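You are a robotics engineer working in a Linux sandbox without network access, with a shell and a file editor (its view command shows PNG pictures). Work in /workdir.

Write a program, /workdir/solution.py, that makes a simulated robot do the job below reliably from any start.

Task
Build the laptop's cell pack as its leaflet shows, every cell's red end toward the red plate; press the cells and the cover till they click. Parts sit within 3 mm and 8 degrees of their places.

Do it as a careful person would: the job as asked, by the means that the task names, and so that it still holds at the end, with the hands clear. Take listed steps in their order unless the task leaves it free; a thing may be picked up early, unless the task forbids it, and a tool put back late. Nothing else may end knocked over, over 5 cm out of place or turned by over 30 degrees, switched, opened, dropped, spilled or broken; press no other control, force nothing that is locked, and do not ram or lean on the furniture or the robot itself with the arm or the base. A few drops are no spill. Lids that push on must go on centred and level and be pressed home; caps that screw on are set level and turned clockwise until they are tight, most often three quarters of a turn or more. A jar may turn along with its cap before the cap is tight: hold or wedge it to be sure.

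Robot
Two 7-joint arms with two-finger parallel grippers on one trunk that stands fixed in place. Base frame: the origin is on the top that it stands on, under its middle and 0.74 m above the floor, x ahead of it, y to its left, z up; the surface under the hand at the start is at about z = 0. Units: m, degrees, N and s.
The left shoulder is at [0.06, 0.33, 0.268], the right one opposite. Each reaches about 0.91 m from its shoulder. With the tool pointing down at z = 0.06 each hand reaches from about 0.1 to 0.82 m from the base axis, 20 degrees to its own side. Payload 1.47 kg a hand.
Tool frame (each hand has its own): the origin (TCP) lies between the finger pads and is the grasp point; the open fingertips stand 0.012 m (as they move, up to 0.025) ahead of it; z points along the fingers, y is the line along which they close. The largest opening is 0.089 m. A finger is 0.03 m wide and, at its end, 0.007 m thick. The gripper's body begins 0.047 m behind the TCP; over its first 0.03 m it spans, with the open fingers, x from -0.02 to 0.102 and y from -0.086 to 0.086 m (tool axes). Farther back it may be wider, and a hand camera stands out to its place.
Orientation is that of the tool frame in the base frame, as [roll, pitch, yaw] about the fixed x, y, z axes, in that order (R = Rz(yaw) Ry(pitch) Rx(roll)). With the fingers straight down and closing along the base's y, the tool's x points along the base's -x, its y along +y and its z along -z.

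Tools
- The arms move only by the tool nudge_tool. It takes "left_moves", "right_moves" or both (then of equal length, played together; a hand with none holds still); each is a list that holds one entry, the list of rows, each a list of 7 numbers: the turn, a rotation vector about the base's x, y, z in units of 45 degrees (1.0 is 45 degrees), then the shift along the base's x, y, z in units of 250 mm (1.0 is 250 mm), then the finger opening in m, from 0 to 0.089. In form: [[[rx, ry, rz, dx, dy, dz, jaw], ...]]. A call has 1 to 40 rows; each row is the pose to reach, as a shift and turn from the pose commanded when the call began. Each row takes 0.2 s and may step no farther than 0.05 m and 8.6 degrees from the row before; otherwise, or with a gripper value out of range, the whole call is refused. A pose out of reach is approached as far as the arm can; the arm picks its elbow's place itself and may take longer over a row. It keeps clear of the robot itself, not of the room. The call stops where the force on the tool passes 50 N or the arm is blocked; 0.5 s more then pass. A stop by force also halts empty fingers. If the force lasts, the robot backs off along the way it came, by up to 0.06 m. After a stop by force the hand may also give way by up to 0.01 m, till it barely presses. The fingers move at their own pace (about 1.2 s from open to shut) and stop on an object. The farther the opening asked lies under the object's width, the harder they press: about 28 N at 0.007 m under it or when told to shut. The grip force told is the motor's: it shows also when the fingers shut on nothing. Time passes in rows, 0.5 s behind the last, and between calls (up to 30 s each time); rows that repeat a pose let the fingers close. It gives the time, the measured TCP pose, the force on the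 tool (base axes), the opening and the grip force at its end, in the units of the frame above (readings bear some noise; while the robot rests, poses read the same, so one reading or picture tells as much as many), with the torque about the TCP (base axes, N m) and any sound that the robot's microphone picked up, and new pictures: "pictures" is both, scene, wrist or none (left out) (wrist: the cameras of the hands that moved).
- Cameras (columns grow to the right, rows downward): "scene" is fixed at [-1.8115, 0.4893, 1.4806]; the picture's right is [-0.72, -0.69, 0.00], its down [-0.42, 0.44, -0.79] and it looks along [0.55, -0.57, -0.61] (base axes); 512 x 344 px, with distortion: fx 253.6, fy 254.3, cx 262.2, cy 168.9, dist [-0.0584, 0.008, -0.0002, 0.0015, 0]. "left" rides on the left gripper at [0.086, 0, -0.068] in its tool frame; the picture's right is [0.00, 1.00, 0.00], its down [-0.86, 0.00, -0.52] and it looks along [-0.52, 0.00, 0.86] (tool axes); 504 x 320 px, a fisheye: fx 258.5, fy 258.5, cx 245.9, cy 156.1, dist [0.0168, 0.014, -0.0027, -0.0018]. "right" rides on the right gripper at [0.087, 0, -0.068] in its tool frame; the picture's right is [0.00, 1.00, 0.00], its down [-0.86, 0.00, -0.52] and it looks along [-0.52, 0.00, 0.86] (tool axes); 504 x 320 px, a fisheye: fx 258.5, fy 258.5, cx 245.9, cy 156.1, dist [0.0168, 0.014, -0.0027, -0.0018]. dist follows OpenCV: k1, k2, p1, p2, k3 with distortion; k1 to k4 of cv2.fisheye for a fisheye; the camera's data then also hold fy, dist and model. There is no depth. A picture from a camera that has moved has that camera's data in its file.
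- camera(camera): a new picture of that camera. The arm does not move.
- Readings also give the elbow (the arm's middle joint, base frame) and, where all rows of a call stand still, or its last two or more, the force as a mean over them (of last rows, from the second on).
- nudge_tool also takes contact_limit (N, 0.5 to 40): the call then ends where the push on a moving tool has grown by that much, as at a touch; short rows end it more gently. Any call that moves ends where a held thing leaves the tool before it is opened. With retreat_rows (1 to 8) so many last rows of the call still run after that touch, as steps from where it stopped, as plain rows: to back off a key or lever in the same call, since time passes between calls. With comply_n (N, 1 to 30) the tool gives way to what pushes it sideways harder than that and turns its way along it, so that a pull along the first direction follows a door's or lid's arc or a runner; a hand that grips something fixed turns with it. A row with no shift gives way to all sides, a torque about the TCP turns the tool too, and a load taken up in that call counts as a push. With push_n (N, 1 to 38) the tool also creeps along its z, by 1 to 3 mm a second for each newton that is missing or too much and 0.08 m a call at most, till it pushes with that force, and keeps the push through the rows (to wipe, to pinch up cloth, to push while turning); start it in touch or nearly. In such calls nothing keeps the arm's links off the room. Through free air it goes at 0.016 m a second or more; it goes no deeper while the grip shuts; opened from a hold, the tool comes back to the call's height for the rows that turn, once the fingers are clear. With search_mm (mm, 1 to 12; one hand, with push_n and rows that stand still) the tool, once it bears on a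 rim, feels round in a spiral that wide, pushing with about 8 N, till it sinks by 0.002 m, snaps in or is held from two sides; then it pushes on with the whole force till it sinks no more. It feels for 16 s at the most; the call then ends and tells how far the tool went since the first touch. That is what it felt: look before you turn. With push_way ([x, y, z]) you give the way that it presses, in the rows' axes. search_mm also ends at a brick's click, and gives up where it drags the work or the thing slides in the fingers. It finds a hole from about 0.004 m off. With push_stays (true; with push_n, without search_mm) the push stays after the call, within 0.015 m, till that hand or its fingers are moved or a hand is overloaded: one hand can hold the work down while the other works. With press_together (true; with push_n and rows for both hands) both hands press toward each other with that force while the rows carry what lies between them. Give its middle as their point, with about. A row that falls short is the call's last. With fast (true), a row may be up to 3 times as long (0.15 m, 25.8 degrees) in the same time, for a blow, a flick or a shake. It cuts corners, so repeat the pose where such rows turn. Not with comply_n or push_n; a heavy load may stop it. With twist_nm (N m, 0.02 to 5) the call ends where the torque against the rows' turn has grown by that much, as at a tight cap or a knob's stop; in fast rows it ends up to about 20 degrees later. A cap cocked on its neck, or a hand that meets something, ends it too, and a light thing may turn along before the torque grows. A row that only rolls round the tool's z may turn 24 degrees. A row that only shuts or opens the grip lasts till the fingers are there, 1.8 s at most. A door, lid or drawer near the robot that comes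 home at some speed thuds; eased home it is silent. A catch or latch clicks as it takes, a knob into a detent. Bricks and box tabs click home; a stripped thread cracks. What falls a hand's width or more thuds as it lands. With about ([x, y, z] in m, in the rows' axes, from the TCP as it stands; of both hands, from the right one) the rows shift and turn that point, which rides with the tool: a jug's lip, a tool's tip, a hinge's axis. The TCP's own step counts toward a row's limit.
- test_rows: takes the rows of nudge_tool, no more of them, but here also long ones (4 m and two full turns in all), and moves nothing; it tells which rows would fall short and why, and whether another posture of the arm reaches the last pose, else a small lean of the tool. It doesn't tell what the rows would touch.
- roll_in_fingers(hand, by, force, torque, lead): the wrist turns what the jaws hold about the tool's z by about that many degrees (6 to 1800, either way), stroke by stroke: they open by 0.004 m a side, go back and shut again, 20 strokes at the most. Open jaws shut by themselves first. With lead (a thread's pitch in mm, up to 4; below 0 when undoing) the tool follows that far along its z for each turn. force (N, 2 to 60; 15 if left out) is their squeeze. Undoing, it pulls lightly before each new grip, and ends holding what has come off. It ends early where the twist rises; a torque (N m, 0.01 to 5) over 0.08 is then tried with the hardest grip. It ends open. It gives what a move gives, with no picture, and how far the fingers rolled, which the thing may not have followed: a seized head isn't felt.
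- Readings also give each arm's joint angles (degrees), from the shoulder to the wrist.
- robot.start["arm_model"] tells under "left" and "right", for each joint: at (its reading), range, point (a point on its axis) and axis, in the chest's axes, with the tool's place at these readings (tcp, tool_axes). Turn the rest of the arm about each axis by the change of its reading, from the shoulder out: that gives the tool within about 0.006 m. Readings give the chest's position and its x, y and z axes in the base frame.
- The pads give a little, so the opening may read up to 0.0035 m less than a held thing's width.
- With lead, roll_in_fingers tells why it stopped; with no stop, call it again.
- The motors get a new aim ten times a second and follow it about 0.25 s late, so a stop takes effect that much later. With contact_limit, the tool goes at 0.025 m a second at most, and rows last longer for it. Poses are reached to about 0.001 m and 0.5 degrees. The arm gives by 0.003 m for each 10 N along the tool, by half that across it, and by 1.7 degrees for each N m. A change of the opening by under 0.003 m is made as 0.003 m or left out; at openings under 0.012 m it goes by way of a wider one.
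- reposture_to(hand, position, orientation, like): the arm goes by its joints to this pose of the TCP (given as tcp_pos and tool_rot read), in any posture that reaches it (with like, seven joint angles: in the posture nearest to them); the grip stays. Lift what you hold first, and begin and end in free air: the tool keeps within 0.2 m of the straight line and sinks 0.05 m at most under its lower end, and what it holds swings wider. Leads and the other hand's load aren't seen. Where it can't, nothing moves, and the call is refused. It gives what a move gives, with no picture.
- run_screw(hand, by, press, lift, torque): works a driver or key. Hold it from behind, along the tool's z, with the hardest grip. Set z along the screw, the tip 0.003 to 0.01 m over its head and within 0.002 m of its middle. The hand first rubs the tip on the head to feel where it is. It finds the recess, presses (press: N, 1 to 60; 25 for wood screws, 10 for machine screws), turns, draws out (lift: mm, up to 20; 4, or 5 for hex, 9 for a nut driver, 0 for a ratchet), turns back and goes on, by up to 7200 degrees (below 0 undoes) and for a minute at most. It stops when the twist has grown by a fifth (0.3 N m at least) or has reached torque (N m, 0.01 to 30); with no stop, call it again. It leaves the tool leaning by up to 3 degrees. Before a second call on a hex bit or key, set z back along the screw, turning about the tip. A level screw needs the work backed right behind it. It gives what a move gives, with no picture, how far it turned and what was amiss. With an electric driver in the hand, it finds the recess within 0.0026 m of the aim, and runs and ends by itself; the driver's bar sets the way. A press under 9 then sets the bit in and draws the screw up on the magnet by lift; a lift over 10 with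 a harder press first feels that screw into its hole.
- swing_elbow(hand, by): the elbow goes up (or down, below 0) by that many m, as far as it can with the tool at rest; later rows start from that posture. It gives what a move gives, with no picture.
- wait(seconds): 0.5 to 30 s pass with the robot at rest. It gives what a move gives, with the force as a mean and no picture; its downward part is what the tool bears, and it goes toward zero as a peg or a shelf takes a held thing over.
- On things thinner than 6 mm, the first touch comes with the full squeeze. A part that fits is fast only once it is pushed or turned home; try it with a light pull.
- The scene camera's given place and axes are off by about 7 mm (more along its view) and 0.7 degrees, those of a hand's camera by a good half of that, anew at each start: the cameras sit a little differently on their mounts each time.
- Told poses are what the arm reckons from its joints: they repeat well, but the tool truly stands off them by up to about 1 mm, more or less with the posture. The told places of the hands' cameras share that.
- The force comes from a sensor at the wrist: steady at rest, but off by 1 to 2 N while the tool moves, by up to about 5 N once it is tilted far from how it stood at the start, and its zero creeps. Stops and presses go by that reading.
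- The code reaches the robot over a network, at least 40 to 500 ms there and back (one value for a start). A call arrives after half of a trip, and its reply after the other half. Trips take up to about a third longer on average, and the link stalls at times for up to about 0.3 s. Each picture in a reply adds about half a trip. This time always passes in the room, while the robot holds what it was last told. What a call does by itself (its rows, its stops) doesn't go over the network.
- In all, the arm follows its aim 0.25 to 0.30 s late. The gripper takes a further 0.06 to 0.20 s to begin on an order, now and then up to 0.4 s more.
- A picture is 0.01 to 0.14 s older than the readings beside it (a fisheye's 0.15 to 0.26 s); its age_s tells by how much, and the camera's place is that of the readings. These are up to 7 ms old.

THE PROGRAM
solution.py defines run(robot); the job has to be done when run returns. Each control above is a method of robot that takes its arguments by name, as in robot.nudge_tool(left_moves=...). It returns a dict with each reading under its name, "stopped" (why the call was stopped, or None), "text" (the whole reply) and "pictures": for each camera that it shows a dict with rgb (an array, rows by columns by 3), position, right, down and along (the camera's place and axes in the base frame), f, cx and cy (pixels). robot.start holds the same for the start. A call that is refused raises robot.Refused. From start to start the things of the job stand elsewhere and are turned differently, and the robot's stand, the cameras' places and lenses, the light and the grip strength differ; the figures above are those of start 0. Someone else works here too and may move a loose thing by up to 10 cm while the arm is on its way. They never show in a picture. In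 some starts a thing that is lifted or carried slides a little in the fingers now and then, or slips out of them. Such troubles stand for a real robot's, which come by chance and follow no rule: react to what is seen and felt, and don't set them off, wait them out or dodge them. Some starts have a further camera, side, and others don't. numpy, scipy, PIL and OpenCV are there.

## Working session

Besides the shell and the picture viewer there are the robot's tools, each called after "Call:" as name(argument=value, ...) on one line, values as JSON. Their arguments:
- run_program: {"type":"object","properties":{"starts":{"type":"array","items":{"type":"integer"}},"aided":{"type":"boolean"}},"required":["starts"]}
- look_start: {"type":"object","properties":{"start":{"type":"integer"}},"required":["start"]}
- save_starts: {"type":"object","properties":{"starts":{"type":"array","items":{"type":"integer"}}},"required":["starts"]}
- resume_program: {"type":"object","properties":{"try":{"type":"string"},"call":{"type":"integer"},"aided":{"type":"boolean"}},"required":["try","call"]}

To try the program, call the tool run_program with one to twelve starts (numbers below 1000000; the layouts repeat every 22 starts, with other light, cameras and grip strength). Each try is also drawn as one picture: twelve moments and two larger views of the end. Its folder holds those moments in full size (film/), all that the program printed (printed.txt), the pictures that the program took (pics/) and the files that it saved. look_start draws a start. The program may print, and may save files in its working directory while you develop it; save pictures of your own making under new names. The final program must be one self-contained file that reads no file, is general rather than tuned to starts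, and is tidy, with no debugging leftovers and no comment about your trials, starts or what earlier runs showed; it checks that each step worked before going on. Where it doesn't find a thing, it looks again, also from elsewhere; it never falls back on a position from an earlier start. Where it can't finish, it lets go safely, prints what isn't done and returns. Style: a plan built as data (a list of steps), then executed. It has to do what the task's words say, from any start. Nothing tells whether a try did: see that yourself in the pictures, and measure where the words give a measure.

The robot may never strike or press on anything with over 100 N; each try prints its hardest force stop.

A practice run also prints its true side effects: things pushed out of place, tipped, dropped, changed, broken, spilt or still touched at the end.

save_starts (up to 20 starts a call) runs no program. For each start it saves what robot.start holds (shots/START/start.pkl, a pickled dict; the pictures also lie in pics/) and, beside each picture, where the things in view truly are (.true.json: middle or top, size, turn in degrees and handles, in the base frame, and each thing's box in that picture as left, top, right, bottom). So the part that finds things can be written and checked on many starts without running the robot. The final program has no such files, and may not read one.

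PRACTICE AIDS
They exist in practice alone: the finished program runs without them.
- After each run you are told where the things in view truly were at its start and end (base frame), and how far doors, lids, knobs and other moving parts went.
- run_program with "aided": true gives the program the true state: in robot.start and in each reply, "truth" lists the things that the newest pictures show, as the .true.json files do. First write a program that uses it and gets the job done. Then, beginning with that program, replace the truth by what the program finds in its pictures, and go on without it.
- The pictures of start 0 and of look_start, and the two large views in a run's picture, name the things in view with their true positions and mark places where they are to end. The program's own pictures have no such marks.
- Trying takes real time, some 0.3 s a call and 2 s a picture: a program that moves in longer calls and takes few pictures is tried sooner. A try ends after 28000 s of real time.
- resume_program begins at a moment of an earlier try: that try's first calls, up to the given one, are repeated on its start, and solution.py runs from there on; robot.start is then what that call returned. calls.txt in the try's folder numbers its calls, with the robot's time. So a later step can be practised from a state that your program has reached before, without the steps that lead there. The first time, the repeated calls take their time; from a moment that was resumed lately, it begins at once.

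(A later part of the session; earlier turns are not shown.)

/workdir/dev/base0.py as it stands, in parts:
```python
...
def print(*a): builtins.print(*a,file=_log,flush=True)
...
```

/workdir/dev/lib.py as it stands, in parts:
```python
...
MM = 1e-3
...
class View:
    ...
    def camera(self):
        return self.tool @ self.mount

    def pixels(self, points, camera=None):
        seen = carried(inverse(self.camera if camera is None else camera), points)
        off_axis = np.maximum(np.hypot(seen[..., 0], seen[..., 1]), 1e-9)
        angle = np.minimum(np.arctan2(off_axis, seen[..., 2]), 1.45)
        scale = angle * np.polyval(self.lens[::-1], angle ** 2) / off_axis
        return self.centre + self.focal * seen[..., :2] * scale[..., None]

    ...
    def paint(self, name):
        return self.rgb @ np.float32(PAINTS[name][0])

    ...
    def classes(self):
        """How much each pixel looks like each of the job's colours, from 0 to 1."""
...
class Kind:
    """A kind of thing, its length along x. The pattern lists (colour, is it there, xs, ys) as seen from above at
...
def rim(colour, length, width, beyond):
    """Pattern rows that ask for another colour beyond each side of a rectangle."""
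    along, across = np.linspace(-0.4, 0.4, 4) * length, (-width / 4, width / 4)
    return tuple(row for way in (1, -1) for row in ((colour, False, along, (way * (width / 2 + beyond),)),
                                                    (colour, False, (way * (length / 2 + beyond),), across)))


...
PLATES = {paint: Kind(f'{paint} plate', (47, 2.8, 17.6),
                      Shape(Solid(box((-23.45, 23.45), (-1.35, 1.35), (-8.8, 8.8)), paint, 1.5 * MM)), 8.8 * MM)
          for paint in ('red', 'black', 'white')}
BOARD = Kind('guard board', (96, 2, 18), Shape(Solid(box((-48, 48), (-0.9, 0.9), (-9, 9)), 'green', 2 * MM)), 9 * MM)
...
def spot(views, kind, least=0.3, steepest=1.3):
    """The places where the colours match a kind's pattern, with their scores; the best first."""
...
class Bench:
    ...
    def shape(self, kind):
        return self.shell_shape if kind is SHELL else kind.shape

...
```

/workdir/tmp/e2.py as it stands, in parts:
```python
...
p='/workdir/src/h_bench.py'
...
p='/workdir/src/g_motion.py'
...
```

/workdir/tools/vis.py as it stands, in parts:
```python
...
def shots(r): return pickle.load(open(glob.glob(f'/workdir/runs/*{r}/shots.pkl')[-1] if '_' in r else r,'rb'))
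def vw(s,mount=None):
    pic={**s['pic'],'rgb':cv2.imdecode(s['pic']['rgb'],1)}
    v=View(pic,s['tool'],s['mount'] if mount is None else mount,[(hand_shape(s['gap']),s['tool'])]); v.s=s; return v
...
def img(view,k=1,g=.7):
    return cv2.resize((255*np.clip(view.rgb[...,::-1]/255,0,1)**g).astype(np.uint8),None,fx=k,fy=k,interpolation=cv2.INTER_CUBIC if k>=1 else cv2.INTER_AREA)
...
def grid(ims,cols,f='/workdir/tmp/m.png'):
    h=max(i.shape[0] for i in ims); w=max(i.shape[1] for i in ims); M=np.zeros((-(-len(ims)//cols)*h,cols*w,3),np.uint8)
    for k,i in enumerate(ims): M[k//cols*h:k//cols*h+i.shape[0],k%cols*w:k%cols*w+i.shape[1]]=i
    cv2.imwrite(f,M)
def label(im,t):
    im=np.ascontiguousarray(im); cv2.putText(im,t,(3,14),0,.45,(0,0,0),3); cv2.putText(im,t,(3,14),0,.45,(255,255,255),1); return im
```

Call:
run_program(starts=[18,19,20,21,12,3,5,7], aided=true)

```text
start 18: the program ran to its end; ended at 258 s after 148 calls; force stops 0; side effects: none; picture: runs/033_start18/film.png
truly, at the start (base frame, m): lower battery shell middle [0.262, 0.33, 0.006], turned -90.0 degrees; black contact plate middle [0.404, 0.523, 0.014], turned -71.0 degrees; white contact plate middle [0.378, 0.599, 0.014], turned -71.0 degrees; white contact plate middle [0.417, 0.485, 0.014], turned -71.0 degrees; red contact plate middle [0.391, 0.561, 0.014], turned -71.0 degrees; green guard board middle [0.365, 0.103, 0.014], turned -99.0 degrees; green lithium cell middle [0.316, 0.718, 0.009], turned -26.0 degrees; green lithium cell middle [0.174, 0.589, 0.009], turned 50.0 degrees; green lithium cell middle [0.438, 0.395, 0.009], turned 10.0 degrees; green lithium cell middle [0.446, 0.193, 0.009], turned 51.0 degrees; green lithium cell middle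 [0.173, 0.331, 0.009], turned 66.0 degrees; green lithium cell middle [0.131, 0.005, 0.009], turned -39.0 degrees; battery cover middle [0.352, 0.328, 0.01], turned -91.0 degrees; pink plate rack middle [0.398, 0.542, 0.006], turned -71.0 degrees; battery leaflet middle [0.641, 0.34, 0.133], turned -78.0 degrees; pink cell rest middle [0.258, 0.55, 0.004], turned -90.0 degrees
truly, at the end (base frame, m): lower battery shell middle [0.262, 0.33, 0.006], turned -90.0 degrees; black contact plate middle [0.304, 0.444, 0.009], turned -85.0 degrees; white contact plate middle [0.271, 0.397, 0.004], turned 3.0 degrees; white contact plate middle [0.422, 0.456, 0.002], turned -150.0 degrees; red contact plate middle [0.278, 0.242, 0.021], turned -89.0 degrees; green guard board middle [0.3, 0.343, 0.003], turned -90.0 degrees; green lithium cell middle [0.316, 0.718, 0.009], turned -26.0 degrees; green lithium cell middle [0.174, 0.589, 0.009], turned 50.0 degrees; green lithium cell middle [0.438, 0.395, 0.009], turned 10.0 degrees; green lithium cell middle [0.446, 0.193, 0.009], turned 51.0 degrees; green lithium cell middle [0.173, 0.331, 0.009], turned 66.0 degrees; green lithium cell middle [0.131, 0.005, 0.009], turned -39.0 degrees; battery cover middle [0.352, 0.328, 0.01], turned -91.0 degrees; pink plate rack middle [0.398, 0.542, 0.006], turned -71.0 degrees; pink cell rest middle [0.258, 0.55, 0.004], turned -90.0 degrees; battery leaflet middle [0.641, 0.34, 0.133], turned -78.0 degrees
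red plate 3 from (279.2 246.0 91.4|1.8) to [0.278, 0.242, 0.021] 1
black plate 1 from (303.2 445.3 80.1|4.9) to [0.304, 0.444, 0.009] 0
first white plate 0 from (415.2 483.0 66.3|18.8) to [0.422, 0.456, 0.002] 90
second white plate 2 from (263.6 362.6 73.8|-0.5) to [0.271, 0.397, 0.004] 90
guard board 2 from (287.3 326.5 63.3|-90.5) to [0.3, 0.343, 0.003] 76

start 19: the program ran to its end; ended at 294 s after 146 calls; force stops 0; side effects: none; picture: runs/033_start19/film.png
truly, at the start (base frame, m): lower battery shell middle [0.266, -0.129, 0.006], turned -88.0 degrees; black contact plate middle [0.362, 0.105, 0.014], turned -94.0 degrees; white contact plate middle [0.368, 0.185, 0.014], turned -94.0 degrees; white contact plate middle [0.359, 0.065, 0.014], turned -94.0 degrees; red contact plate middle [0.365, 0.145, 0.014], turned -94.0 degrees; green guard board middle [0.364, -0.345, 0.014], turned -71.0 degrees; green lithium cell middle [0.08, 0.19, 0.009], turned -40.0 degrees; green lithium cell middle [0.12, 0.091, 0.009], turned 103.0 degrees; green lithium cell middle [0.458, 0.062, 0.009], turned -68.0 degrees; green lithium cell middle [0.449, -0.145, 0.009], turned 105.0 degrees; green lithium cell middle [0.15, -0.048, 0.009], turned -135.0 degrees; green lithium cell middle [0.16, -0.308, 0.009], turned -106.0 degrees; battery cover middle [0.351, -0.093, 0.01], turned -88.0 degrees; pink plate rack middle [0.363, 0.125, 0.006], turned -94.0 degrees; pink board rack middle [0.364, -0.345, 0.006], turned -71.0 degrees; pink cell rest middle [0.258, 0.1, 0.004], turned -90.0 degrees
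truly, at the end (base frame, m): lower battery shell middle [0.265, -0.129, 0.006], turned -88.0 degrees; black contact plate middle [0.255, -0.01, 0.002], turned -175.0 degrees; white contact plate middle [0.355, 0.123, 0.007], turned -1.0 degrees; white contact plate middle [0.268, -0.163, 0.011], turned -88.0 degrees; red contact plate middle [0.205, -0.23, 0.009], turned -88.0 degrees; green guard board middle [0.306, -0.184, 0.004], turned -88.0 degrees; green lithium cell middle [0.08, 0.19, 0.009], turned -40.0 degrees; green lithium cell middle [0.12, 0.091, 0.009], turned 103.0 degrees; green lithium cell middle [0.458, 0.062, 0.009], turned -68.0 degrees; green lithium cell middle [0.449, -0.145, 0.009], turned 105.0 degrees; green lithium cell middle [0.15, -0.048, 0.009], turned -135.0 degrees; green lithium cell middle [0.16, -0.308, 0.009], turned -106.0 degrees; battery cover middle [0.351, -0.093, 0.01], turned -88.0 degrees; pink cell rest middle [0.258, -0.34, 0.004], turned -90.0 degrees; pink board rack middle [0.364, -0.345, 0.006], turned -71.0 degrees; pink cell rest middle [0.258, 0.1, 0.004], turned -90.0 degrees
red plate 2 from (263.0 -228.8 70.5|2.5) to [0.205, -0.23, 0.009] 179
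black plate 2 from (259.4 -28.0 66.5|2.5) to [0.255, -0.01, 0.002] 90
first white plate 2 from (268.8 -163.9 70.8|2.5) to [0.268, -0.163, 0.011] 0
second white plate 1 from (368.9 146.6 83.9|-3.8) to [0.355, 0.123, 0.007] 90
guard board 3 from (326.5 -180.9 81.8|-82.9) to [0.306, -0.184, 0.004] 106

start 20: the program ran to its end; ended at 263 s after 142 calls; force stops 0; side effects: none; picture: runs/033_start20/film.png
truly, at the start (base frame, m): lower battery shell middle [0.212, -0.088, 0.006], turned -108.0 degrees; black contact plate middle [0.432, 0.139, 0.014], turned -88.0 degrees; white contact plate middle [0.429, 0.219, 0.014], turned -88.0 degrees; white contact plate middle [0.433, 0.099, 0.014], turned -88.0 degrees; red contact plate middle [0.431, 0.179, 0.014], turned -88.0 degrees; green guard board middle [0.356, -0.285, 0.014], turned -90.0 degrees; green lithium cell middle [0.524, 0.262, 0.009], turned 139.0 degrees; green lithium cell middle [0.444, -0.042, 0.009], turned 68.0 degrees; green lithium cell middle [0.263, 0.059, 0.009], turned 23.0 degrees; green lithium cell middle [0.072, -0.206, 0.009], turned 13.0 degrees; green lithium cell middle [0.457, -0.228, 0.009], turned -31.0 degrees; green lithium cell middle [0.461, -0.135, 0.009], turned -58.0 degrees; battery cover middle [0.359, -0.055, 0.01], turned -81.0 degrees; battery leaflet middle [0.636, -0.11, 0.133], turned -94.0 degrees; pink board rack middle [0.356, -0.285, 0.006], turned -90.0 degrees; pink plate rack middle [0.431, 0.159, 0.006], turned -88.0 degrees
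truly, at the end (base frame, m): lower battery shell middle [0.212, -0.088, 0.006], turned -108.0 degrees; black contact plate middle [0.244, 0.021, 0.007], turned -108.0 degrees; white contact plate middle [0.244, 0.028, 0.006], turned -108.0 degrees; white contact plate middle [0.278, -0.076, 0.009], turned -103.0 degrees; red contact plate middle [0.292, -0.105, 0.009], turned -103.0 degrees; green guard board middle [0.313, -0.176, 0.009], turned -99.0 degrees; green lithium cell middle [0.444, -0.042, 0.009], turned 68.0 degrees; green lithium cell middle [0.263, 0.059, 0.009], turned 23.0 degrees; green lithium cell middle [0.072, -0.206, 0.009], turned 13.0 degrees; green lithium cell middle [0.457, -0.228, 0.009], turned -31.0 degrees; green lithium cell middle [0.461, -0.135, 0.009], turned -58.0 degrees; battery cover middle [0.359, -0.055, 0.01], turned -81.0 degrees; pink cell rest middle [0.258, -0.29, 0.004], turned -90.0 degrees; pink board rack middle [0.356, -0.285, 0.006], turned -90.0 degrees; letter m keycap middle [0.274, -0.452, 0.006], turned -105.0 degrees; letter r keycap middle [0.222, -0.452, 0.006], turned -78.0 degrees
red plate 3 from (292.4 -105.5 81.1|-13.1) to [0.292, -0.105, 0.009] 0
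black plate 2 from (243.0 17.9 47.9|-17.5) to [0.244, 0.017, 0.009] 8
first white plate 3 from (278.7 -76.0 79.8|-12.8) to [0.278, -0.076, 0.009] 0
second white plate 3 from (308.5 7.6 81.7|-11.9) to [0.244, 0.028, 0.006] 126
guard board 1 from (312.9 -176.1 82.7|-98.6) to [0.313, -0.176, 0.009] 0

start 21: the program ran to its end; ended at 296 s after 143 calls; force stops 0; side effects: none; picture: runs/033_start21/film.png
truly, at the start (base frame, m): lower battery shell middle [0.243, -0.075, 0.006], turned 103.0 degrees; black contact plate middle [0.38, 0.173, 0.014], turned -91.0 degrees; white contact plate middle [0.382, 0.253, 0.014], turned -91.0 degrees; white contact plate middle [0.38, 0.133, 0.014], turned -91.0 degrees; red contact plate middle [0.381, 0.213, 0.014], turned -91.0 degrees; green guard board middle [0.367, -0.261, 0.014], turned -94.0 degrees; green lithium cell middle [0.223, 0.313, 0.009], turned 10.0 degrees; green lithium cell middle [0.057, 0.155, 0.009], turned -95.0 degrees; green lithium cell middle [0.463, 0.041, 0.009], turned -78.0 degrees; green lithium cell middle [0.116, -0.236, 0.009], turned -38.0 degrees; green lithium cell middle [0.525, -0.269, 0.009], turned -100.0 degrees; green lithium cell middle [0.294, -0.384, 0.009], turned 167.0 degrees; battery cover middle [0.384, -0.067, 0.01], turned -98.0 degrees; pink plate rack middle [0.381, 0.193, 0.006], turned -91.0 degrees; battery leaflet middle [0.626, 0.043, 0.133], turned -88.0 degrees; pink board rack middle [0.367, -0.261, 0.006], turned -94.0 degrees
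truly, at the end (base frame, m): lower battery shell middle [0.243, -0.075, 0.006], turned 103.0 degrees; black contact plate middle [0.335, -0.032, 0.002], turned -144.0 degrees; white contact plate middle [0.404, 0.087, 0.009], turned 174.0 degrees; white contact plate middle [0.235, -0.035, 0.013], turned -173.0 degrees; red contact plate middle [0.364, 0.195, 0.007], turned 146.0 degrees; green guard board middle [0.286, -0.094, 0.011], turned 180.0 degrees; green lithium cell middle [0.223, 0.313, 0.009], turned 10.0 degrees; green lithium cell middle [0.057, 0.155, 0.009], turned -95.0 degrees; green lithium cell middle [0.463, 0.041, 0.009], turned -78.0 degrees; green lithium cell middle [0.116, -0.236, 0.009], turned -38.0 degrees; green lithium cell middle [0.525, -0.269, 0.009], turned -100.0 degrees; green lithium cell middle [0.294, -0.384, 0.009], turned 167.0 degrees; battery cover middle [0.384, -0.067, 0.01], turned -98.0 degrees; pink board rack middle [0.367, -0.261, 0.006], turned -94.0 degrees; pink cell rest middle [0.258, -0.29, 0.004], turned -90.0 degrees; pink cell rest middle [0.258, 0.15, 0.004], turned -90.0 degrees
red plate 0 from (377.7 215.7 55.8|-1.2) to [0.364, 0.197, 0.007] 90
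black plate 1 from (360.2 -47.7 94.6|121.2) to [0.335, -0.032, 0.002] 90
first white plate 2 from (235.5 -38.9 54.3|-166.7) to [0.235, -0.035, 0.013] 90
second white plate 1 from (392.5 155.8 88.2|-50.7) to [0.404, 0.087, 0.009] 180
guard board 1 from (294.9 -135.6 83.2|168.5) to [0.286, -0.094, 0.011] 93

start 12: the program ran to its end; ended at 272 s after 159 calls; force stops 0; side effects: none; picture: runs/033_start12/film.png
truly, at the start (base frame, m): lower battery shell middle [0.267, -0.083, 0.006], turned -89.0 degrees; black contact plate middle [0.352, 0.167, 0.014], turned -88.0 degrees; white contact plate middle [0.35, 0.247, 0.014], turned -88.0 degrees; white contact plate middle [0.354, 0.127, 0.014], turned -88.0 degrees; red contact plate middle [0.351, 0.207, 0.014], turned -88.0 degrees; green guard board middle [0.347, -0.296, 0.014], turned -72.0 degrees; green lithium cell middle [0.096, 0.19, 0.009], turned 86.0 degrees; green lithium cell middle [0.186, -0.022, 0.009], turned 96.0 degrees; green lithium cell middle [0.135, -0.14, 0.009], turned 17.0 degrees; green lithium cell middle [0.451, -0.256, 0.009], turned 83.0 degrees; green lithium cell middle [0.349, -0.399, 0.009], turned 15.0 degrees; green lithium cell middle [0.192, -0.27, 0.013], turned 172.0 degrees; battery cover middle [0.352, -0.065, 0.01], turned -88.0 degrees; battery leaflet middle [0.508, 0.041, 0.133], turned -89.0 degrees; pink plate rack middle [0.352, 0.187, 0.006], turned -88.0 degrees; pink board rack middle [0.347, -0.296, 0.006], turned -72.0 degrees
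truly, at the end (base frame, m): lower battery shell middle [0.267, -0.083, 0.006], turned -89.0 degrees; black contact plate middle [0.212, -0.014, 0.002], turned -126.0 degrees; white contact plate middle [0.346, 0.278, 0.002], turned -1.0 degrees; white contact plate middle [0.302, -0.11, 0.01], turned -179.0 degrees; red contact plate middle [0.384, 0.085, 0.002], turned 91.0 degrees; green guard board middle [0.354, -0.269, 0.014], turned -76.0 degrees; green lithium cell middle [0.096, 0.19, 0.009], turned 86.0 degrees; green lithium cell middle [0.182, -0.022, 0.009], turned 96.0 degrees; green lithium cell middle [0.135, -0.14, 0.009], turned 17.0 degrees; green lithium cell middle [0.451, -0.256, 0.009], turned 83.0 degrees; green lithium cell middle [0.349, -0.399, 0.009], turned 15.0 degrees; green lithium cell middle [0.192, -0.27, 0.013], turned 172.0 degrees; battery cover middle [0.352, -0.065, 0.01], turned -88.0 degrees; pink board rack middle [0.348, -0.296, 0.006], turned -72.0 degrees; pink cell rest middle [0.247, -0.292, 0.004], turned -87.0 degrees; letter y keycap middle [0.326, -0.452, 0.006], turned 80.0 degrees
red plate 1 from (382.9 94.2 102.4|1.6) to [0.384, 0.085, 0.002] 90
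black plate 2 from (255.4 14.7 67.6|0.7) to [0.212, -0.014, 0.002] 90
first white plate 2 from (257.6 -116.4 62.9|0.7) to [0.302, -0.11, 0.01] 90
second white plate 0 from (349.7 245.5 69.2|2.4) to [0.346, 0.278, 0.002] 90
guard board 1 not lying

start 3: the program ran to its end; ended at 351 s after 155 calls; force stops 0; side effects: none; picture: runs/033_start3/film.png
truly, at the start (base frame, m): lower battery shell middle [0.164, 0.032, 0.006], turned -114.0 degrees; black contact plate middle [0.373, 0.241, 0.014], turned -71.0 degrees; white contact plate middle [0.348, 0.317, 0.014], turned -71.0 degrees; white contact plate middle [0.386, 0.203, 0.014], turned -71.0 degrees; red contact plate middle [0.361, 0.279, 0.014], turned -71.0 degrees; green guard board middle [0.427, -0.135, 0.014], turned -90.0 degrees; green lithium cell middle [0.232, 0.372, 0.009], turned -26.0 degrees; green lithium cell middle [0.493, 0.265, 0.009], turned 88.0 degrees; green lithium cell middle [0.436, 0.004, 0.009], turned -153.0 degrees; green lithium cell middle [0.154, -0.186, 0.009], turned 16.0 degrees; green lithium cell middle [0.421, -0.312, 0.009], turned -95.0 degrees; green lithium cell middle [0.35, -0.202, 0.009], turned -20.0 degrees; battery cover middle [0.311, 0.039, 0.01], turned -88.0 degrees; battery leaflet middle [0.612, -0.089, 0.133], turned -94.0 degrees; pink plate rack middle [0.367, 0.26, 0.006], turned -71.0 degrees; pink board rack middle [0.427, -0.135, 0.006], turned -90.0 degrees
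truly, at the end (base frame, m): lower battery shell middle [0.164, 0.032, 0.006], turned -114.0 degrees; black contact plate middle [0.349, 0.246, 0.007], turned 27.0 degrees; white contact plate middle [0.229, 0.023, 0.002], turned -132.0 degrees; white contact plate middle [0.181, 0.057, 0.013], turned 156.0 degrees; red contact plate middle [0.31, 0.073, 0.021], turned 80.0 degrees; green guard board middle [0.261, 0.0, 0.009], turned -108.0 degrees; green lithium cell middle [0.232, 0.372, 0.009], turned -26.0 degrees; green lithium cell middle [0.493, 0.265, 0.009], turned 88.0 degrees; green lithium cell middle [0.436, 0.004, 0.009], turned -153.0 degrees; green lithium cell middle [0.154, -0.186, 0.009], turned 16.0 degrees; green lithium cell middle [0.421, -0.312, 0.009], turned -95.0 degrees; green lithium cell middle [0.35, -0.202, 0.009], turned -20.0 degrees; battery cover middle [0.311, 0.038, 0.01], turned -88.0 degrees; pink cell rest middle [0.258, -0.19, 0.004], turned -90.0 degrees; pink board rack middle [0.427, -0.135, 0.006], turned -90.0 degrees; pink cell rest middle [0.258, 0.25, 0.004], turned -90.0 degrees
red plate 1 from (297.6 70.0 85.4|-4.4) to [0.31, 0.073, 0.021] 90
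black plate 0 from (371.9 238.9 64.5|-161.4) to [0.349, 0.246, 0.007] 90
first white plate 3 from (197.8 26.9 82.9|-42.0) to [0.229, 0.023, 0.002] 90
second white plate 2 from (177.0 67.5 54.1|-24.9) to [0.181, 0.057, 0.013] 90
guard board 3 from (260.3 -0.3 82.6|-107.8) to [0.261, 0.0, 0.009] 0

start 5: the program ran to its end; ended at 265 s after 146 calls; force stops 0; side effects: none; picture: runs/033_start5/film.png
truly, at the start (base frame, m): lower battery shell middle [0.303, -0.094, 0.006], turned -97.0 degrees; black contact plate middle [0.407, 0.144, 0.014], turned -81.0 degrees; white contact plate middle [0.393, 0.223, 0.014], turned -81.0 degrees; white contact plate middle [0.413, 0.104, 0.014], turned -81.0 degrees; red contact plate middle [0.4, 0.183, 0.014], turned -81.0 degrees; green guard board middle [0.362, -0.296, 0.014], turned -95.0 degrees; green lithium cell middle [0.055, 0.165, 0.009], turned 57.0 degrees; green lithium cell middle [0.162, 0.201, 0.009], turned -51.0 degrees; green lithium cell middle [0.362, 0.071, 0.009], turned -116.0 degrees; green lithium cell middle [0.19, -0.022, 0.009], turned -178.0 degrees; green lithium cell middle [0.466, -0.306, 0.009], turned 137.0 degrees; green lithium cell middle [0.21, -0.367, 0.012], turned 157.0 degrees; battery cover middle [0.438, -0.083, 0.01], turned -112.0 degrees; pink plate rack middle [0.403, 0.164, 0.006], turned -81.0 degrees; pink cell rest middle [0.258, 0.15, 0.004], turned -90.0 degrees; pink board rack middle [0.362, -0.296, 0.006], turned -95.0 degrees
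truly, at the end (base frame, m): lower battery shell middle [0.303, -0.094, 0.006], turned -97.0 degrees; black contact plate middle [0.32, 0.029, 0.002], turned 84.0 degrees; white contact plate middle [0.399, 0.182, 0.014], turned -81.0 degrees; white contact plate middle [0.298, -0.128, 0.011], turned -97.0 degrees; red contact plate middle [0.363, -0.118, 0.002], turned 103.0 degrees; green guard board middle [0.347, -0.099, 0.004], turned -95.0 degrees; green lithium cell middle [0.055, 0.165, 0.009], turned 57.0 degrees; green lithium cell middle [0.162, 0.201, 0.009], turned -51.0 degrees; green lithium cell middle [0.363, 0.071, 0.009], turned -116.0 degrees; green lithium cell middle [0.19, -0.022, 0.009], turned -178.0 degrees; green lithium cell middle [0.21, -0.367, 0.012], turned 157.0 degrees; battery cover middle [0.438, -0.083, 0.01], turned -112.0 degrees; pink board rack middle [0.362, -0.296, 0.006], turned -95.0 degrees; pink cell rest middle [0.274, -0.311, 0.004], turned -93.0 degrees; pink cell rest middle [0.258, 0.15, 0.004], turned -90.0 degrees; pink plate rack middle [0.403, 0.163, 0.006], turned -81.0 degrees
red plate 3 from (337.2 -135.5 87.6|-4.5) to [0.363, -0.118, 0.002] 90
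black plate 2 from (317.1 14.6 49.8|-7.0) to [0.32, 0.029, 0.002] 90
first white plate 2 from (297.6 -127.2 46.6|-7.0) to [0.298, -0.128, 0.011] 1
second white plate 1 from (394.5 182.8 81.4|7.8) to [0.399, 0.182, 0.014] 12
guard board 2 from (330.7 -95.8 77.4|-96.8) to [0.347, -0.099, 0.004] 90

start 7: the program ran to its end; ended at 321 s after 163 calls; force stops 0; side effects: none; picture: runs/033_start7/film.png
truly, at the start (base frame, m): lower battery shell middle [0.292, -0.088, 0.006], turned -62.0 degrees; black contact plate middle [0.353, 0.15, 0.014], turned -87.0 degrees; white contact plate middle [0.348, 0.23, 0.014], turned -87.0 degrees; white contact plate middle [0.355, 0.11, 0.014], turned -87.0 degrees; red contact plate middle [0.35, 0.19, 0.014], turned -87.0 degrees; green guard board middle [0.42, -0.252, 0.014], turned -102.0 degrees; green lithium cell middle [0.149, 0.232, 0.009], turned -88.0 degrees; green lithium cell middle [0.438, 0.219, 0.009], turned 99.0 degrees; green lithium cell middle [0.091, -0.045, 0.009], turned -140.0 degrees; green lithium cell middle [0.163, -0.135, 0.009], turned -64.0 degrees; green lithium cell middle [0.411, -0.378, 0.009], turned -29.0 degrees; green lithium cell middle [0.148, -0.244, 0.009], turned 94.0 degrees; battery cover middle [0.437, -0.041, 0.01], turned 89.0 degrees; pink board rack middle [0.42, -0.252, 0.006], turned -102.0 degrees; battery leaflet middle [0.618, -0.088, 0.133], turned -97.0 degrees; pink plate rack middle [0.351, 0.17, 0.006], turned -87.0 degrees
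truly, at the end (base frame, m): lower battery shell middle [0.292, -0.088, 0.006], turned -62.0 degrees; black contact plate middle [0.356, 0.151, 0.014], turned -87.0 degrees; white contact plate middle [0.283, -0.067, 0.013], turned 27.0 degrees; white contact plate middle [0.347, -0.019, 0.009], turned -73.0 degrees; red contact plate middle [0.373, 0.192, 0.014], turned -86.0 degrees; green guard board middle [0.361, -0.121, 0.009], turned -75.0 degrees; green lithium cell middle [0.149, 0.232, 0.009], turned -88.0 degrees; green lithium cell middle [0.438, 0.219, 0.009], turned 99.0 degrees; green lithium cell middle [0.091, -0.045, 0.009], turned -140.0 degrees; green lithium cell middle [0.163, -0.135, 0.009], turned -64.0 degrees; green lithium cell middle [0.411, -0.378, 0.009], turned -29.0 degrees; green lithium cell middle [0.148, -0.244, 0.009], turned 94.0 degrees; battery cover middle [0.437, -0.041, 0.01], turned 89.0 degrees; pink board rack middle [0.421, -0.252, 0.006], turned -102.0 degrees; pink cell rest middle [0.258, -0.29, 0.004], turned -90.0 degrees; pink cell rest middle [0.258, 0.15, 0.004], turned -90.0 degrees
red plate 0 not lying
black plate 0 from (353.4 149.8 63.7|2.9) to [0.356, 0.152, 0.014] 12
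first white plate 1 from (346.7 -19.4 95.7|17.1) to [0.347, -0.019, 0.009] 0
second white plate 2 from (277.1 -53.0 70.3|28.4) to [0.283, -0.067, 0.013] 90
guard board 1 from (362.0 -123.3 82.6|-75.2) to [0.361, -0.121, 0.009] 0
```

```bash
cd /workdir && cat > tools/t2.py <<'E'
from vis import *
NAMES = {'guard board': 'guard', 'red plate': 'red con', 'black plate': 'black con', 'white plate': 'white con'}
def cases(batch='033'):
    out=[]
    for d in sorted(glob.glob(f'/workdir/runs/{batch}_*')):
        S=shots(d+'/shots.pkl')
        for i,s in enumerate(S):
            if s['tag'].startswith('far') and i+3<len(S) and S[i+3]['tag'].startswith('near') and S[i+1]['tag'].startswith('near'):
                k=s['tag'][4:]
                ts=[t for x in S[i:i+4] for t in x['truth'] if NAMES[k] in t['name'] and 'centre' in t]
                t=min(ts,key=lambda t:np.linalg.norm(np.array(t['centre'])[:2]-S[i+1]['tool'][:2,3]))
                out.append((d.split('_')[-1],k,t,S[i:i+4],S))
    return out
if __name__=='__main__':
    ims=[]
    for n,(r,k,t,ss,_) in enumerate(cases()):
        v=vw(ss[1]); c=v.pixels(np.array([t['centre']]))[0]
        im=cv2.getRectSubPix(img(v,1.5),(250,220),tuple(float(x) for x in c*1.5))[::-1,::-1]
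        ims.append(label(im,f"{n} {r[5:]} {k[:5]} z{t['centre'][2]*1e3:.0f} t{t['tilt']}"))
    grid(ims,7)
E
cd tools && python3 t2.py
```

```text
Traceback (most recent call last):
  File "/workdir/tools/t2.py", line 16, in <module>
    for n,(r,k,t,ss,_) in enumerate(cases()):
                                    ~~~~~^^
  File "/workdir/tools/t2.py", line 6, in cases
    S=shots(d+'/shots.pkl')
  File "/workdir/tools/vis.py", line 10, in shots
    def shots(r): return pickle.load(open(glob.glob(f'/workdir/runs/*{r}/shots.pkl')[-1] if '_' in r else r,'rb'))
                                          ~~~~~~~~~~~~~~~~~~~~~~~~~~~~~~~~~~~~~~~~~~^^^^
IndexError: list index out of range
```

View /workdir/tmp/m.png

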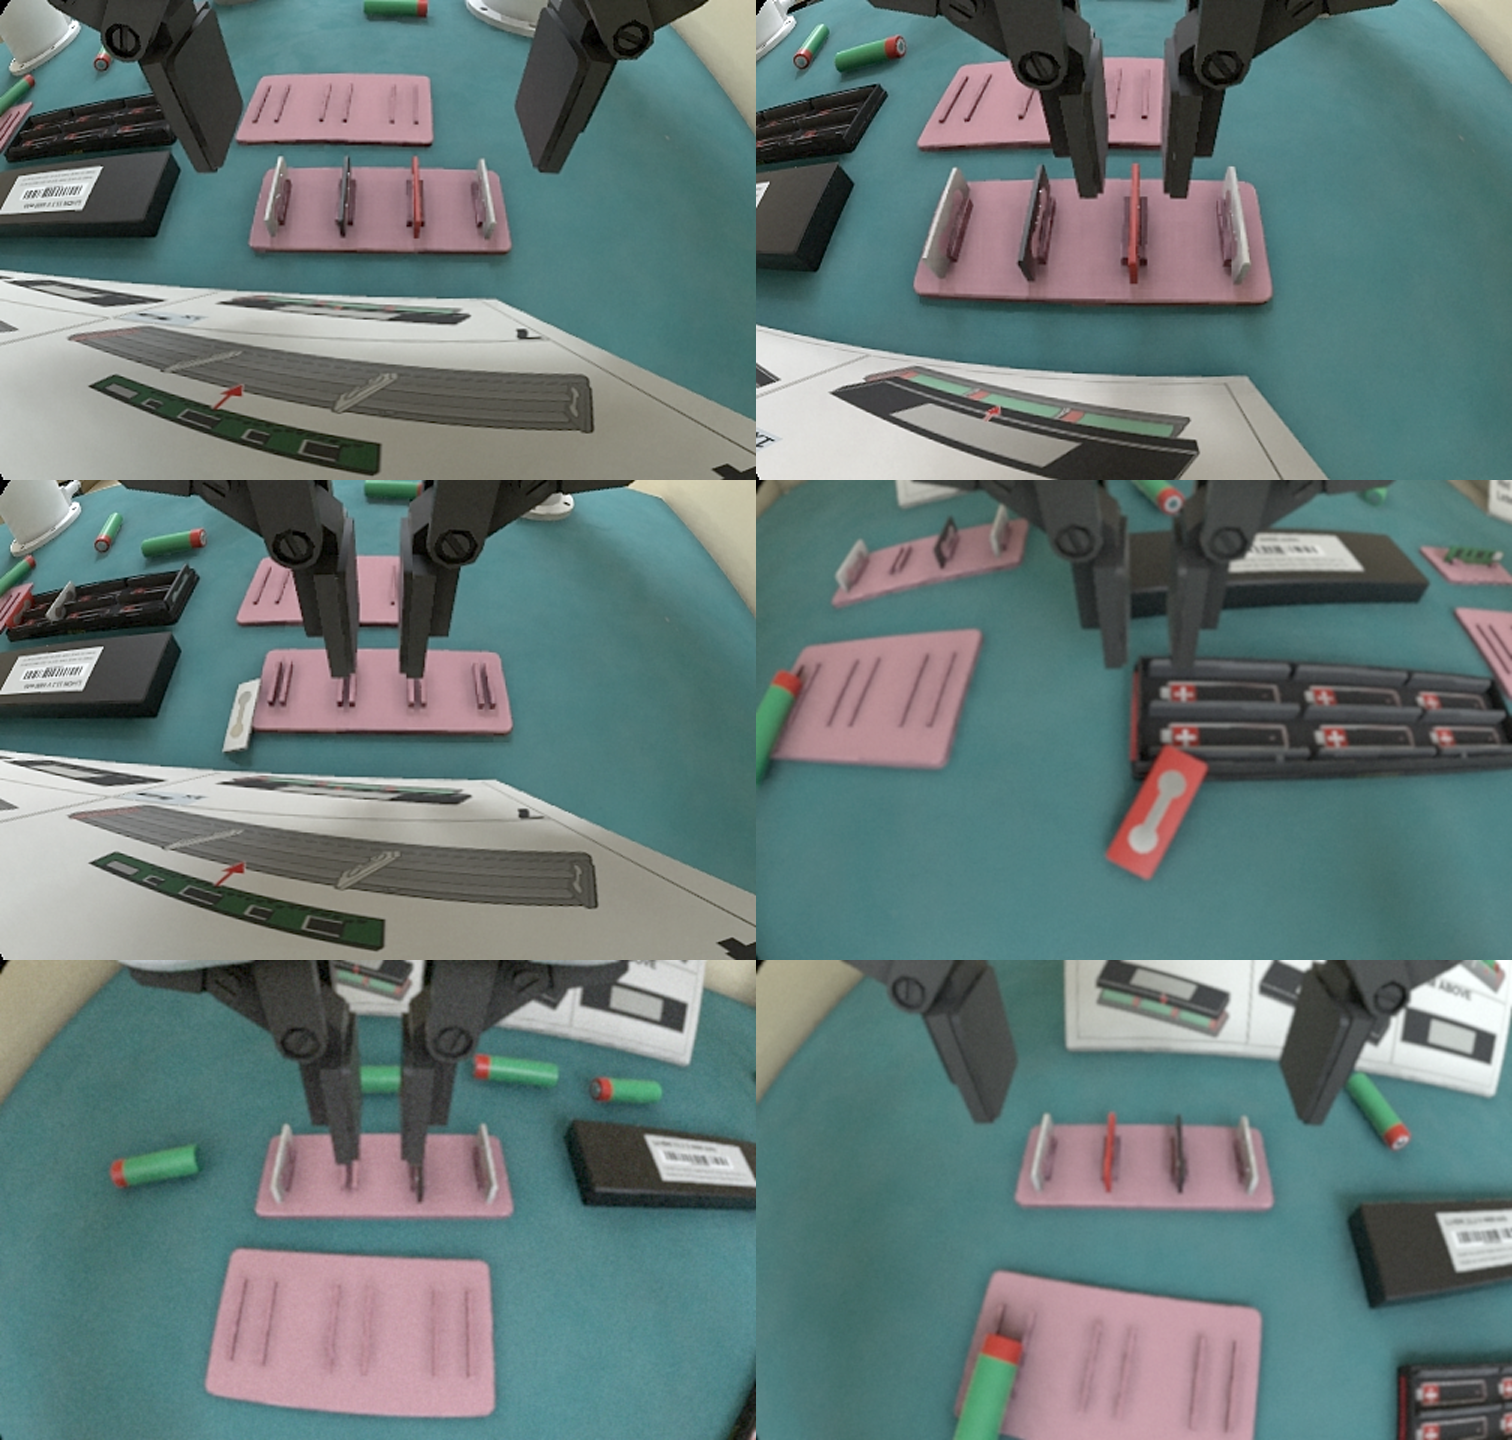

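```bash
cd /workdir/tools && sed -i "s#S=shots(d+'/shots.pkl')#S=shots(d.split('/')[-1])#" t2.py && python3 t2.py && echo ok
```

```text
ok
```

View /workdir/tmp/m.png

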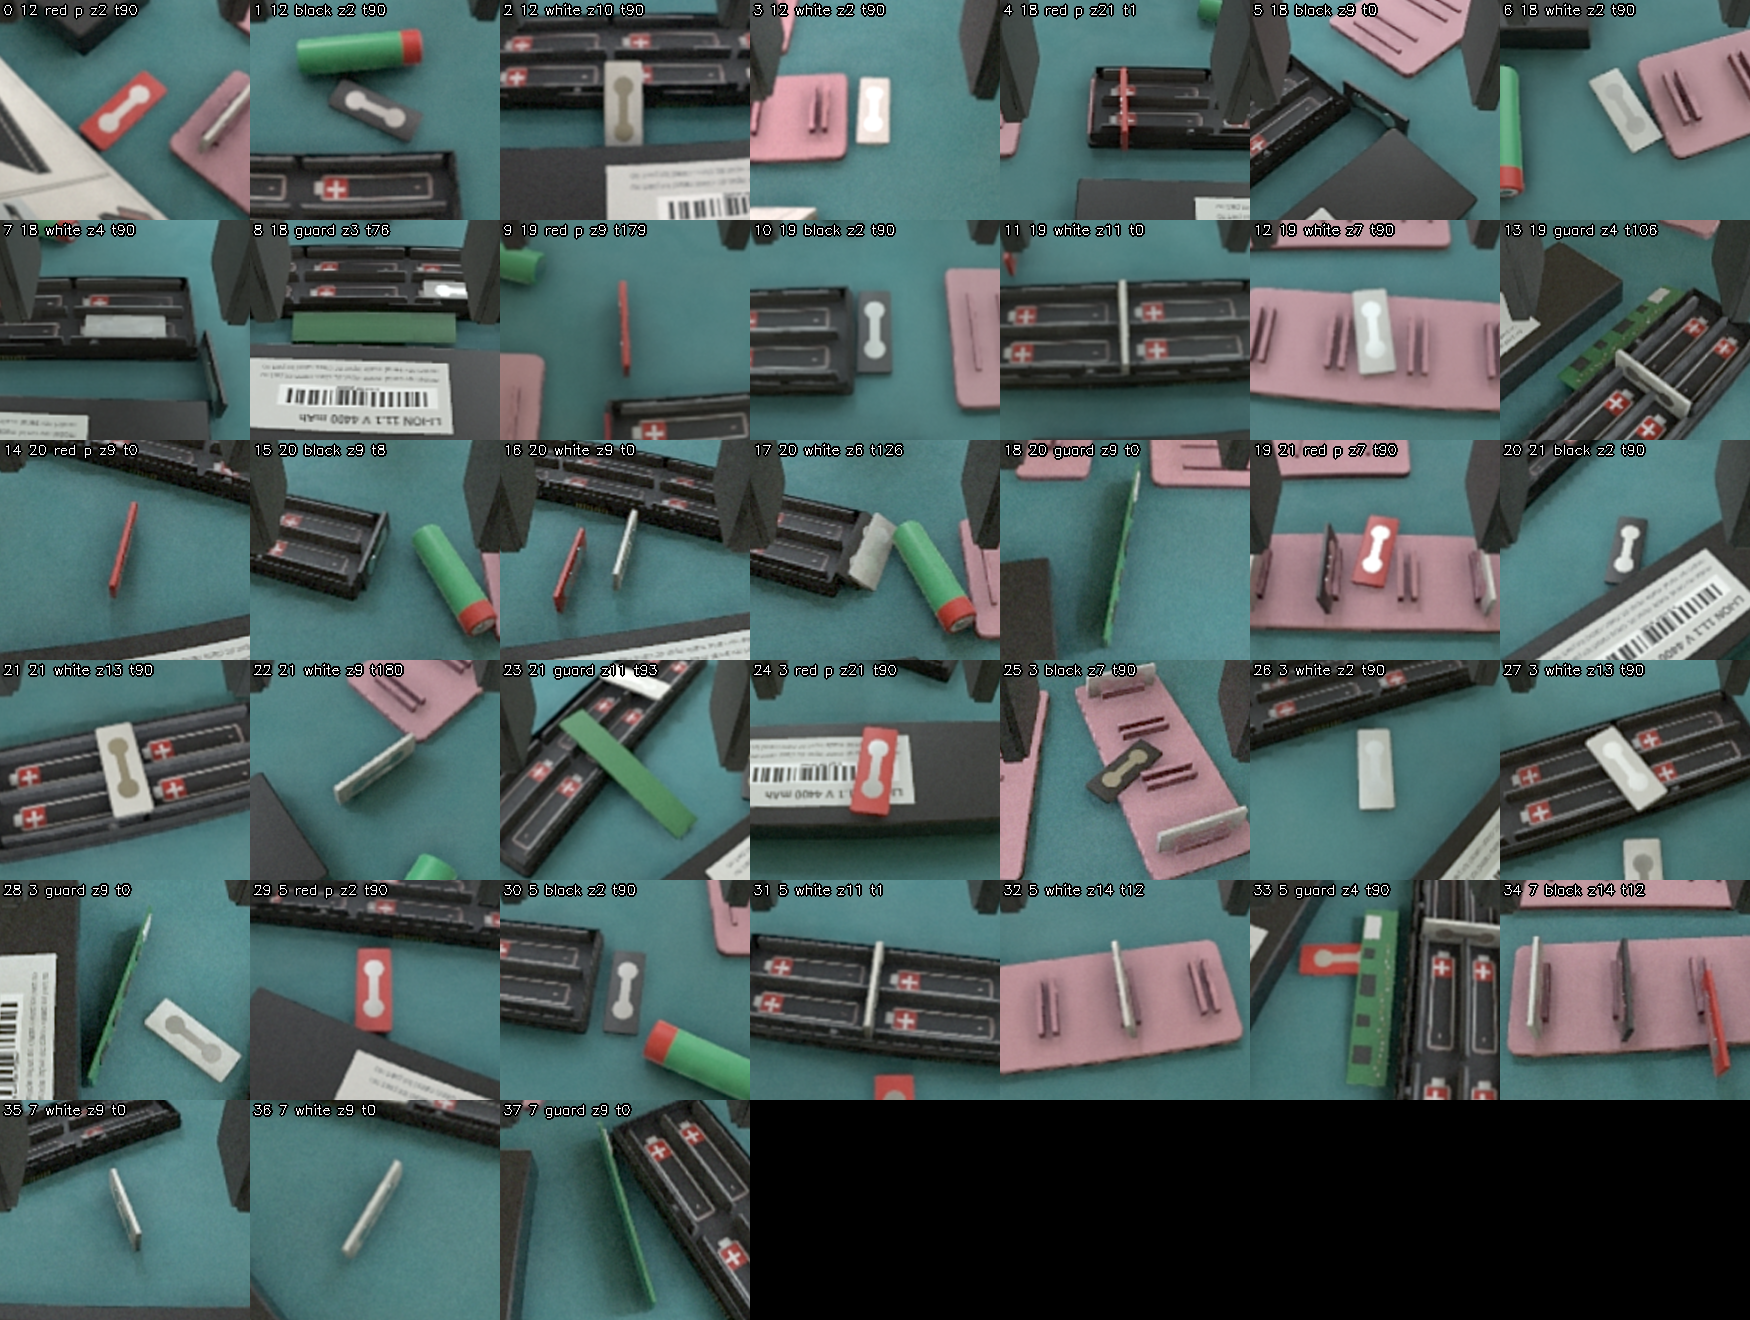

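```bash
cd /workdir && cat > tools/t3.py <<'E'
from t2 import *
from multiprocessing import Pool
KINDS={k.name:k for k in (*PLATES.values(),BOARD)}
def stripes(kind):
    length=kind.size[0]; paint=kind.shape.solids[0].paint; colour={'black':'dark'}.get(paint,paint)
    along=np.linspace(-.42,.42,7)*length
    pats=[((colour,True,along,(2-w/2,w/2-2)),*rim(colour,length,w,4)) for w in (4,11,18)]
    if paint=='black': pats.append((('dark',False,(-11,),(0,)),('dark',False,(11,),(0,)),('dark',True,(-20,0,20),(-7,7)),('dark',True,(-21,21),(0,)),('red',False,(-11,11),(0,))))
    return [Kind(kind.name,(length,12,2),kind.shape,9*MM,p,9,range(0,180,6)) for p in pats]
def job(n):
    r,k,t,ss,S=C[n]; kind=KINDS[k]; c=np.array(t['centre']); out=f"{n:2d} {k[:5]} z{c[2]*1e3:2.0f} t{t['tilt']:3d} "
    for s in (ss[0],ss[2],ss[3]):
        v=vw(s); eye=v.camera[:3,3]; on=eye+(c-eye)*(eye[2]-.009)/(eye[2]-c[2])
        cand=sorted([(sc,i,np.linalg.norm(p[:2,3]-on[:2]),np.linalg.norm(p[:2,3]-c[:2])) for i,st in enumerate(stripes(kind)) for sc,p in spot([v],st,.05,1.0)],reverse=True)
        hit=[(j,x) for j,x in enumerate(cand) if x[2]<.008]
        out+=' | '+(f'rank {hit[0][0]:2d} sc {hit[0][1][0]:.2f} w{hit[0][1][1]} d{hit[0][1][2]*1e3:.0f} top {cand[0][0]:.2f}' if hit else 'none'.ljust(30))
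    return out
C=cases()
if __name__=='__main__':
    cv2.setNumThreads(1)
    with Pool(4) as p: print('\n'.join(p.map(job,range(len(C)))))
E
nproc; cd tools && time OMP_NUM_THREADS=1 python3 t3.py
```

```text
2
 0 red p z 2 t 90  | rank  0 sc 0.54 w2 d2 top 0.54 | rank  0 sc 0.50 w2 d1 top 0.50 | rank  0 sc 0.54 w2 d1 top 0.54
 1 black z 2 t 90  | rank 29 sc 0.35 w0 d6 top 0.76 | rank  2 sc 0.48 w2 d1 top 0.54 | rank  2 sc 0.51 w2 d1 top 0.56
 2 white z10 t 90  | rank  3 sc 0.41 w0 d7 top 0.55 | rank  0 sc 0.53 w2 d8 top 0.53 | rank  0 sc 0.63 w2 d8 top 0.63
 3 white z 2 t 90  | rank  0 sc 0.60 w2 d2 top 0.60 | rank  0 sc 0.42 w2 d0 top 0.42 | rank  0 sc 0.49 w2 d1 top 0.49
 4 red p z21 t  1  | rank  0 sc 0.46 w0 d2 top 0.46 | rank  0 sc 0.33 w0 d6 top 0.33 | rank  1 sc 0.32 w0 d6 top 0.32
 5 black z 9 t  0  | rank 36 sc 0.32 w0 d4 top 0.65 | rank 40 sc 0.26 w1 d7 top 0.63 | none                          
 6 white z 2 t 90  | rank  0 sc 0.70 w2 d3 top 0.70 | rank  0 sc 0.68 w2 d2 top 0.68 | rank  0 sc 0.68 w2 d2 top 0.68
 7 white z 4 t 90  | rank  0 sc 0.52 w1 d0 top 0.52 | rank  0 sc 0.46 w1 d2 top 0.46 | rank  0 sc 0.43 w1 d2 top 0.43
 8 guard z 3 t 76  | rank  0 sc 0.51 w2 d3 top 0.51 | rank  0 sc 0.43 w2 d3 top 0.43 | rank  0 sc 0.35 w2 d2 top 0.35
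 9 red p z 9 t179  | rank  0 sc 0.50 w0 d1 top 0.50 | rank  0 sc 0.47 w0 d4 top 0.47 | rank  0 sc 0.49 w0 d1 top 0.49
10 black z 2 t 90  | none                           | none                           | rank 12 sc 0.36 w0 d7 top 0.63
11 white z11 t  0  | none                           | rank  0 sc 0.35 w0 d4 top 0.35 | rank  2 sc 0.36 w0 d6 top 0.52
12 white z 7 t 90  | rank  0 sc 0.57 w2 d2 top 0.57 | rank  0 sc 0.55 w2 d1 top 0.55 | rank  0 sc 0.58 w2 d2 top 0.58
13 guard z 4 t106  | rank  1 sc 0.48 w2 d1 top 0.48 | rank 27 sc 0.17 w2 d3 top 0.35 | rank  0 sc 0.52 w1 d3 top 0.52
14 red p z 9 t  0  | rank  0 sc 0.44 w0 d1 top 0.44 | rank  0 sc 0.52 w0 d1 top 0.52 | rank  0 sc 0.50 w0 d4 top 0.50
15 black z 9 t  8  | none                           | none                           | none                          
16 white z 9 t  0  | rank  0 sc 0.42 w0 d5 top 0.42 | rank  8 sc 0.24 w0 d4 top 0.33 | none                          
17 white z 6 t126  | rank  0 sc 0.57 w0 d4 top 0.57 | rank  1 sc 0.37 w0 d5 top 0.39 | rank  0 sc 0.48 w1 d4 top 0.48
18 guard z 9 t  0  | rank 32 sc 0.24 w1 d3 top 0.52 | rank  1 sc 0.43 w0 d5 top 0.52 | rank  0 sc 0.52 w1 d3 top 0.52
19 red p z 7 t 90  | rank  0 sc 0.55 w2 d1 top 0.55 | rank  3 sc 0.33 w0 d5 top 0.36 | rank  0 sc 0.44 w0 d7 top 0.44
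20 black z 2 t 90  | rank 28 sc 0.32 w2 d1 top 0.63 | rank 16 sc 0.34 w3 d2 top 0.52 | none                          
21 white z13 t 90  | rank  0 sc 0.66 w2 d2 top 0.66 | rank  0 sc 0.64 w2 d0 top 0.64 | rank  0 sc 0.59 w2 d1 top 0.59
22 white z 9 t180  | rank  1 sc 0.49 w0 d2 top 0.65 | rank  2 sc 0.39 w0 d6 top 0.52 | rank  0 sc 0.42 w0 d5 top 0.42
23 guard z11 t 93  | rank 19 sc 0.29 w0 d6 top 0.47 | rank  7 sc 0.24 w2 d2 top 0.34 | rank 12 sc 0.22 w0 d5 top 0.31
24 red p z21 t 90  | none                           | none                           | none                          
25 black z 7 t 90  | rank  4 sc 0.45 w2 d2 top 0.76 | rank  4 sc 0.41 w3 d2 top 0.54 | rank  3 sc 0.50 w3 d2 top 0.53
26 white z 2 t 90  | rank  0 sc 0.62 w2 d3 top 0.62 | rank  0 sc 0.64 w2 d3 top 0.64 | rank  0 sc 0.66 w2 d3 top 0.66
27 white z13 t 90  | rank  1 sc 0.62 w2 d2 top 0.63 | rank  0 sc 0.61 w2 d1 top 0.61 | rank  1 sc 0.57 w2 d2 top 0.67
28 guard z 9 t  0  | rank  1 sc 0.50 w0 d4 top 0.52 | none                           | rank  0 sc 0.57 w1 d4 top 0.57
29 red p z 2 t 90  | rank  0 sc 0.53 w2 d2 top 0.53 | rank  0 sc 0.56 w2 d0 top 0.56 | rank  0 sc 0.58 w2 d1 top 0.58
30 black z 2 t 90  | rank 17 sc 0.40 w2 d2 top 0.59 | rank  7 sc 0.46 w2 d1 top 0.60 | rank 10 sc 0.39 w3 d2 top 0.57
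31 white z11 t  1  | rank  0 sc 0.36 w0 d4 top 0.36 | rank  0 sc 0.40 w0 d3 top 0.40 | rank  1 sc 0.46 w0 d4 top 0.46
32 white z14 t 12  | rank  5 sc 0.30 w1 d4 top 0.48 | rank  0 sc 0.52 w0 d6 top 0.52 | rank  0 sc 0.40 w0 d5 top 0.40
33 guard z 4 t 90  | rank  0 sc 0.56 w2 d2 top 0.56 | rank  0 sc 0.37 w2 d1 top 0.37 | rank  0 sc 0.54 w2 d1 top 0.54
34 black z14 t 12  | rank 15 sc 0.37 w0 d7 top 0.54 | rank  6 sc 0.40 w2 d7 top 0.49 | none                          
35 white z 9 t  0  | rank  0 sc 0.49 w0 d5 top 0.49 | rank  0 sc 0.41 w0 d6 top 0.41 | rank  4 sc 0.27 w0 d4 top 0.33
36 white z 9 t  0  | rank 11 sc 0.26 w0 d5 top 0.63 | rank  0 sc 0.43 w0 d5 top 0.43 | rank  0 sc 0.48 w0 d5 top 0.48
37 guard z 9 t  0  | rank  3 sc 0.36 w1 d2 top 0.52 | rank  0 sc 0.59 w1 d3 top 0.59 | rank  0 sc 0.52 w0 d7 top 0.52
real	0m9.437s
user	0m16.869s
sys	0m0.500s
```

```bash
cd /workdir && cat > tools/t4.py <<'E'
from t2 import *
C=cases(); ims=[]
for n in (24,10,15,5,23,34):
    r,k,t,ss,S=C[n]; v=vw(ss[2]); colour={'red':'red','bla':'dark','gua':'green','whi':'white'}[k[:3]]
    c=v.pixels(np.array([t['centre']]))[0]
    a=cv2.getRectSubPix(img(v,2),(280,260),tuple(float(x) for x in c*2))
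    b=cv2.getRectSubPix(cv2.resize(np.uint8(255*v.classes[colour]),None,fx=2,fy=2),(280,260),tuple(float(x) for x in c*2))
    p=cv2.getRectSubPix(cv2.resize(np.uint8(np.clip(190+2*v.paint('case'),0,255)),None,fx=2,fy=2),(280,260),tuple(float(x) for x in c*2))
    ims.append(np.vstack([a,np.dstack([b]*3),np.dstack([p]*3)]))
grid(ims,6)
E
cd tools && python3 t4.py && echo ok
```

```text
ok
```

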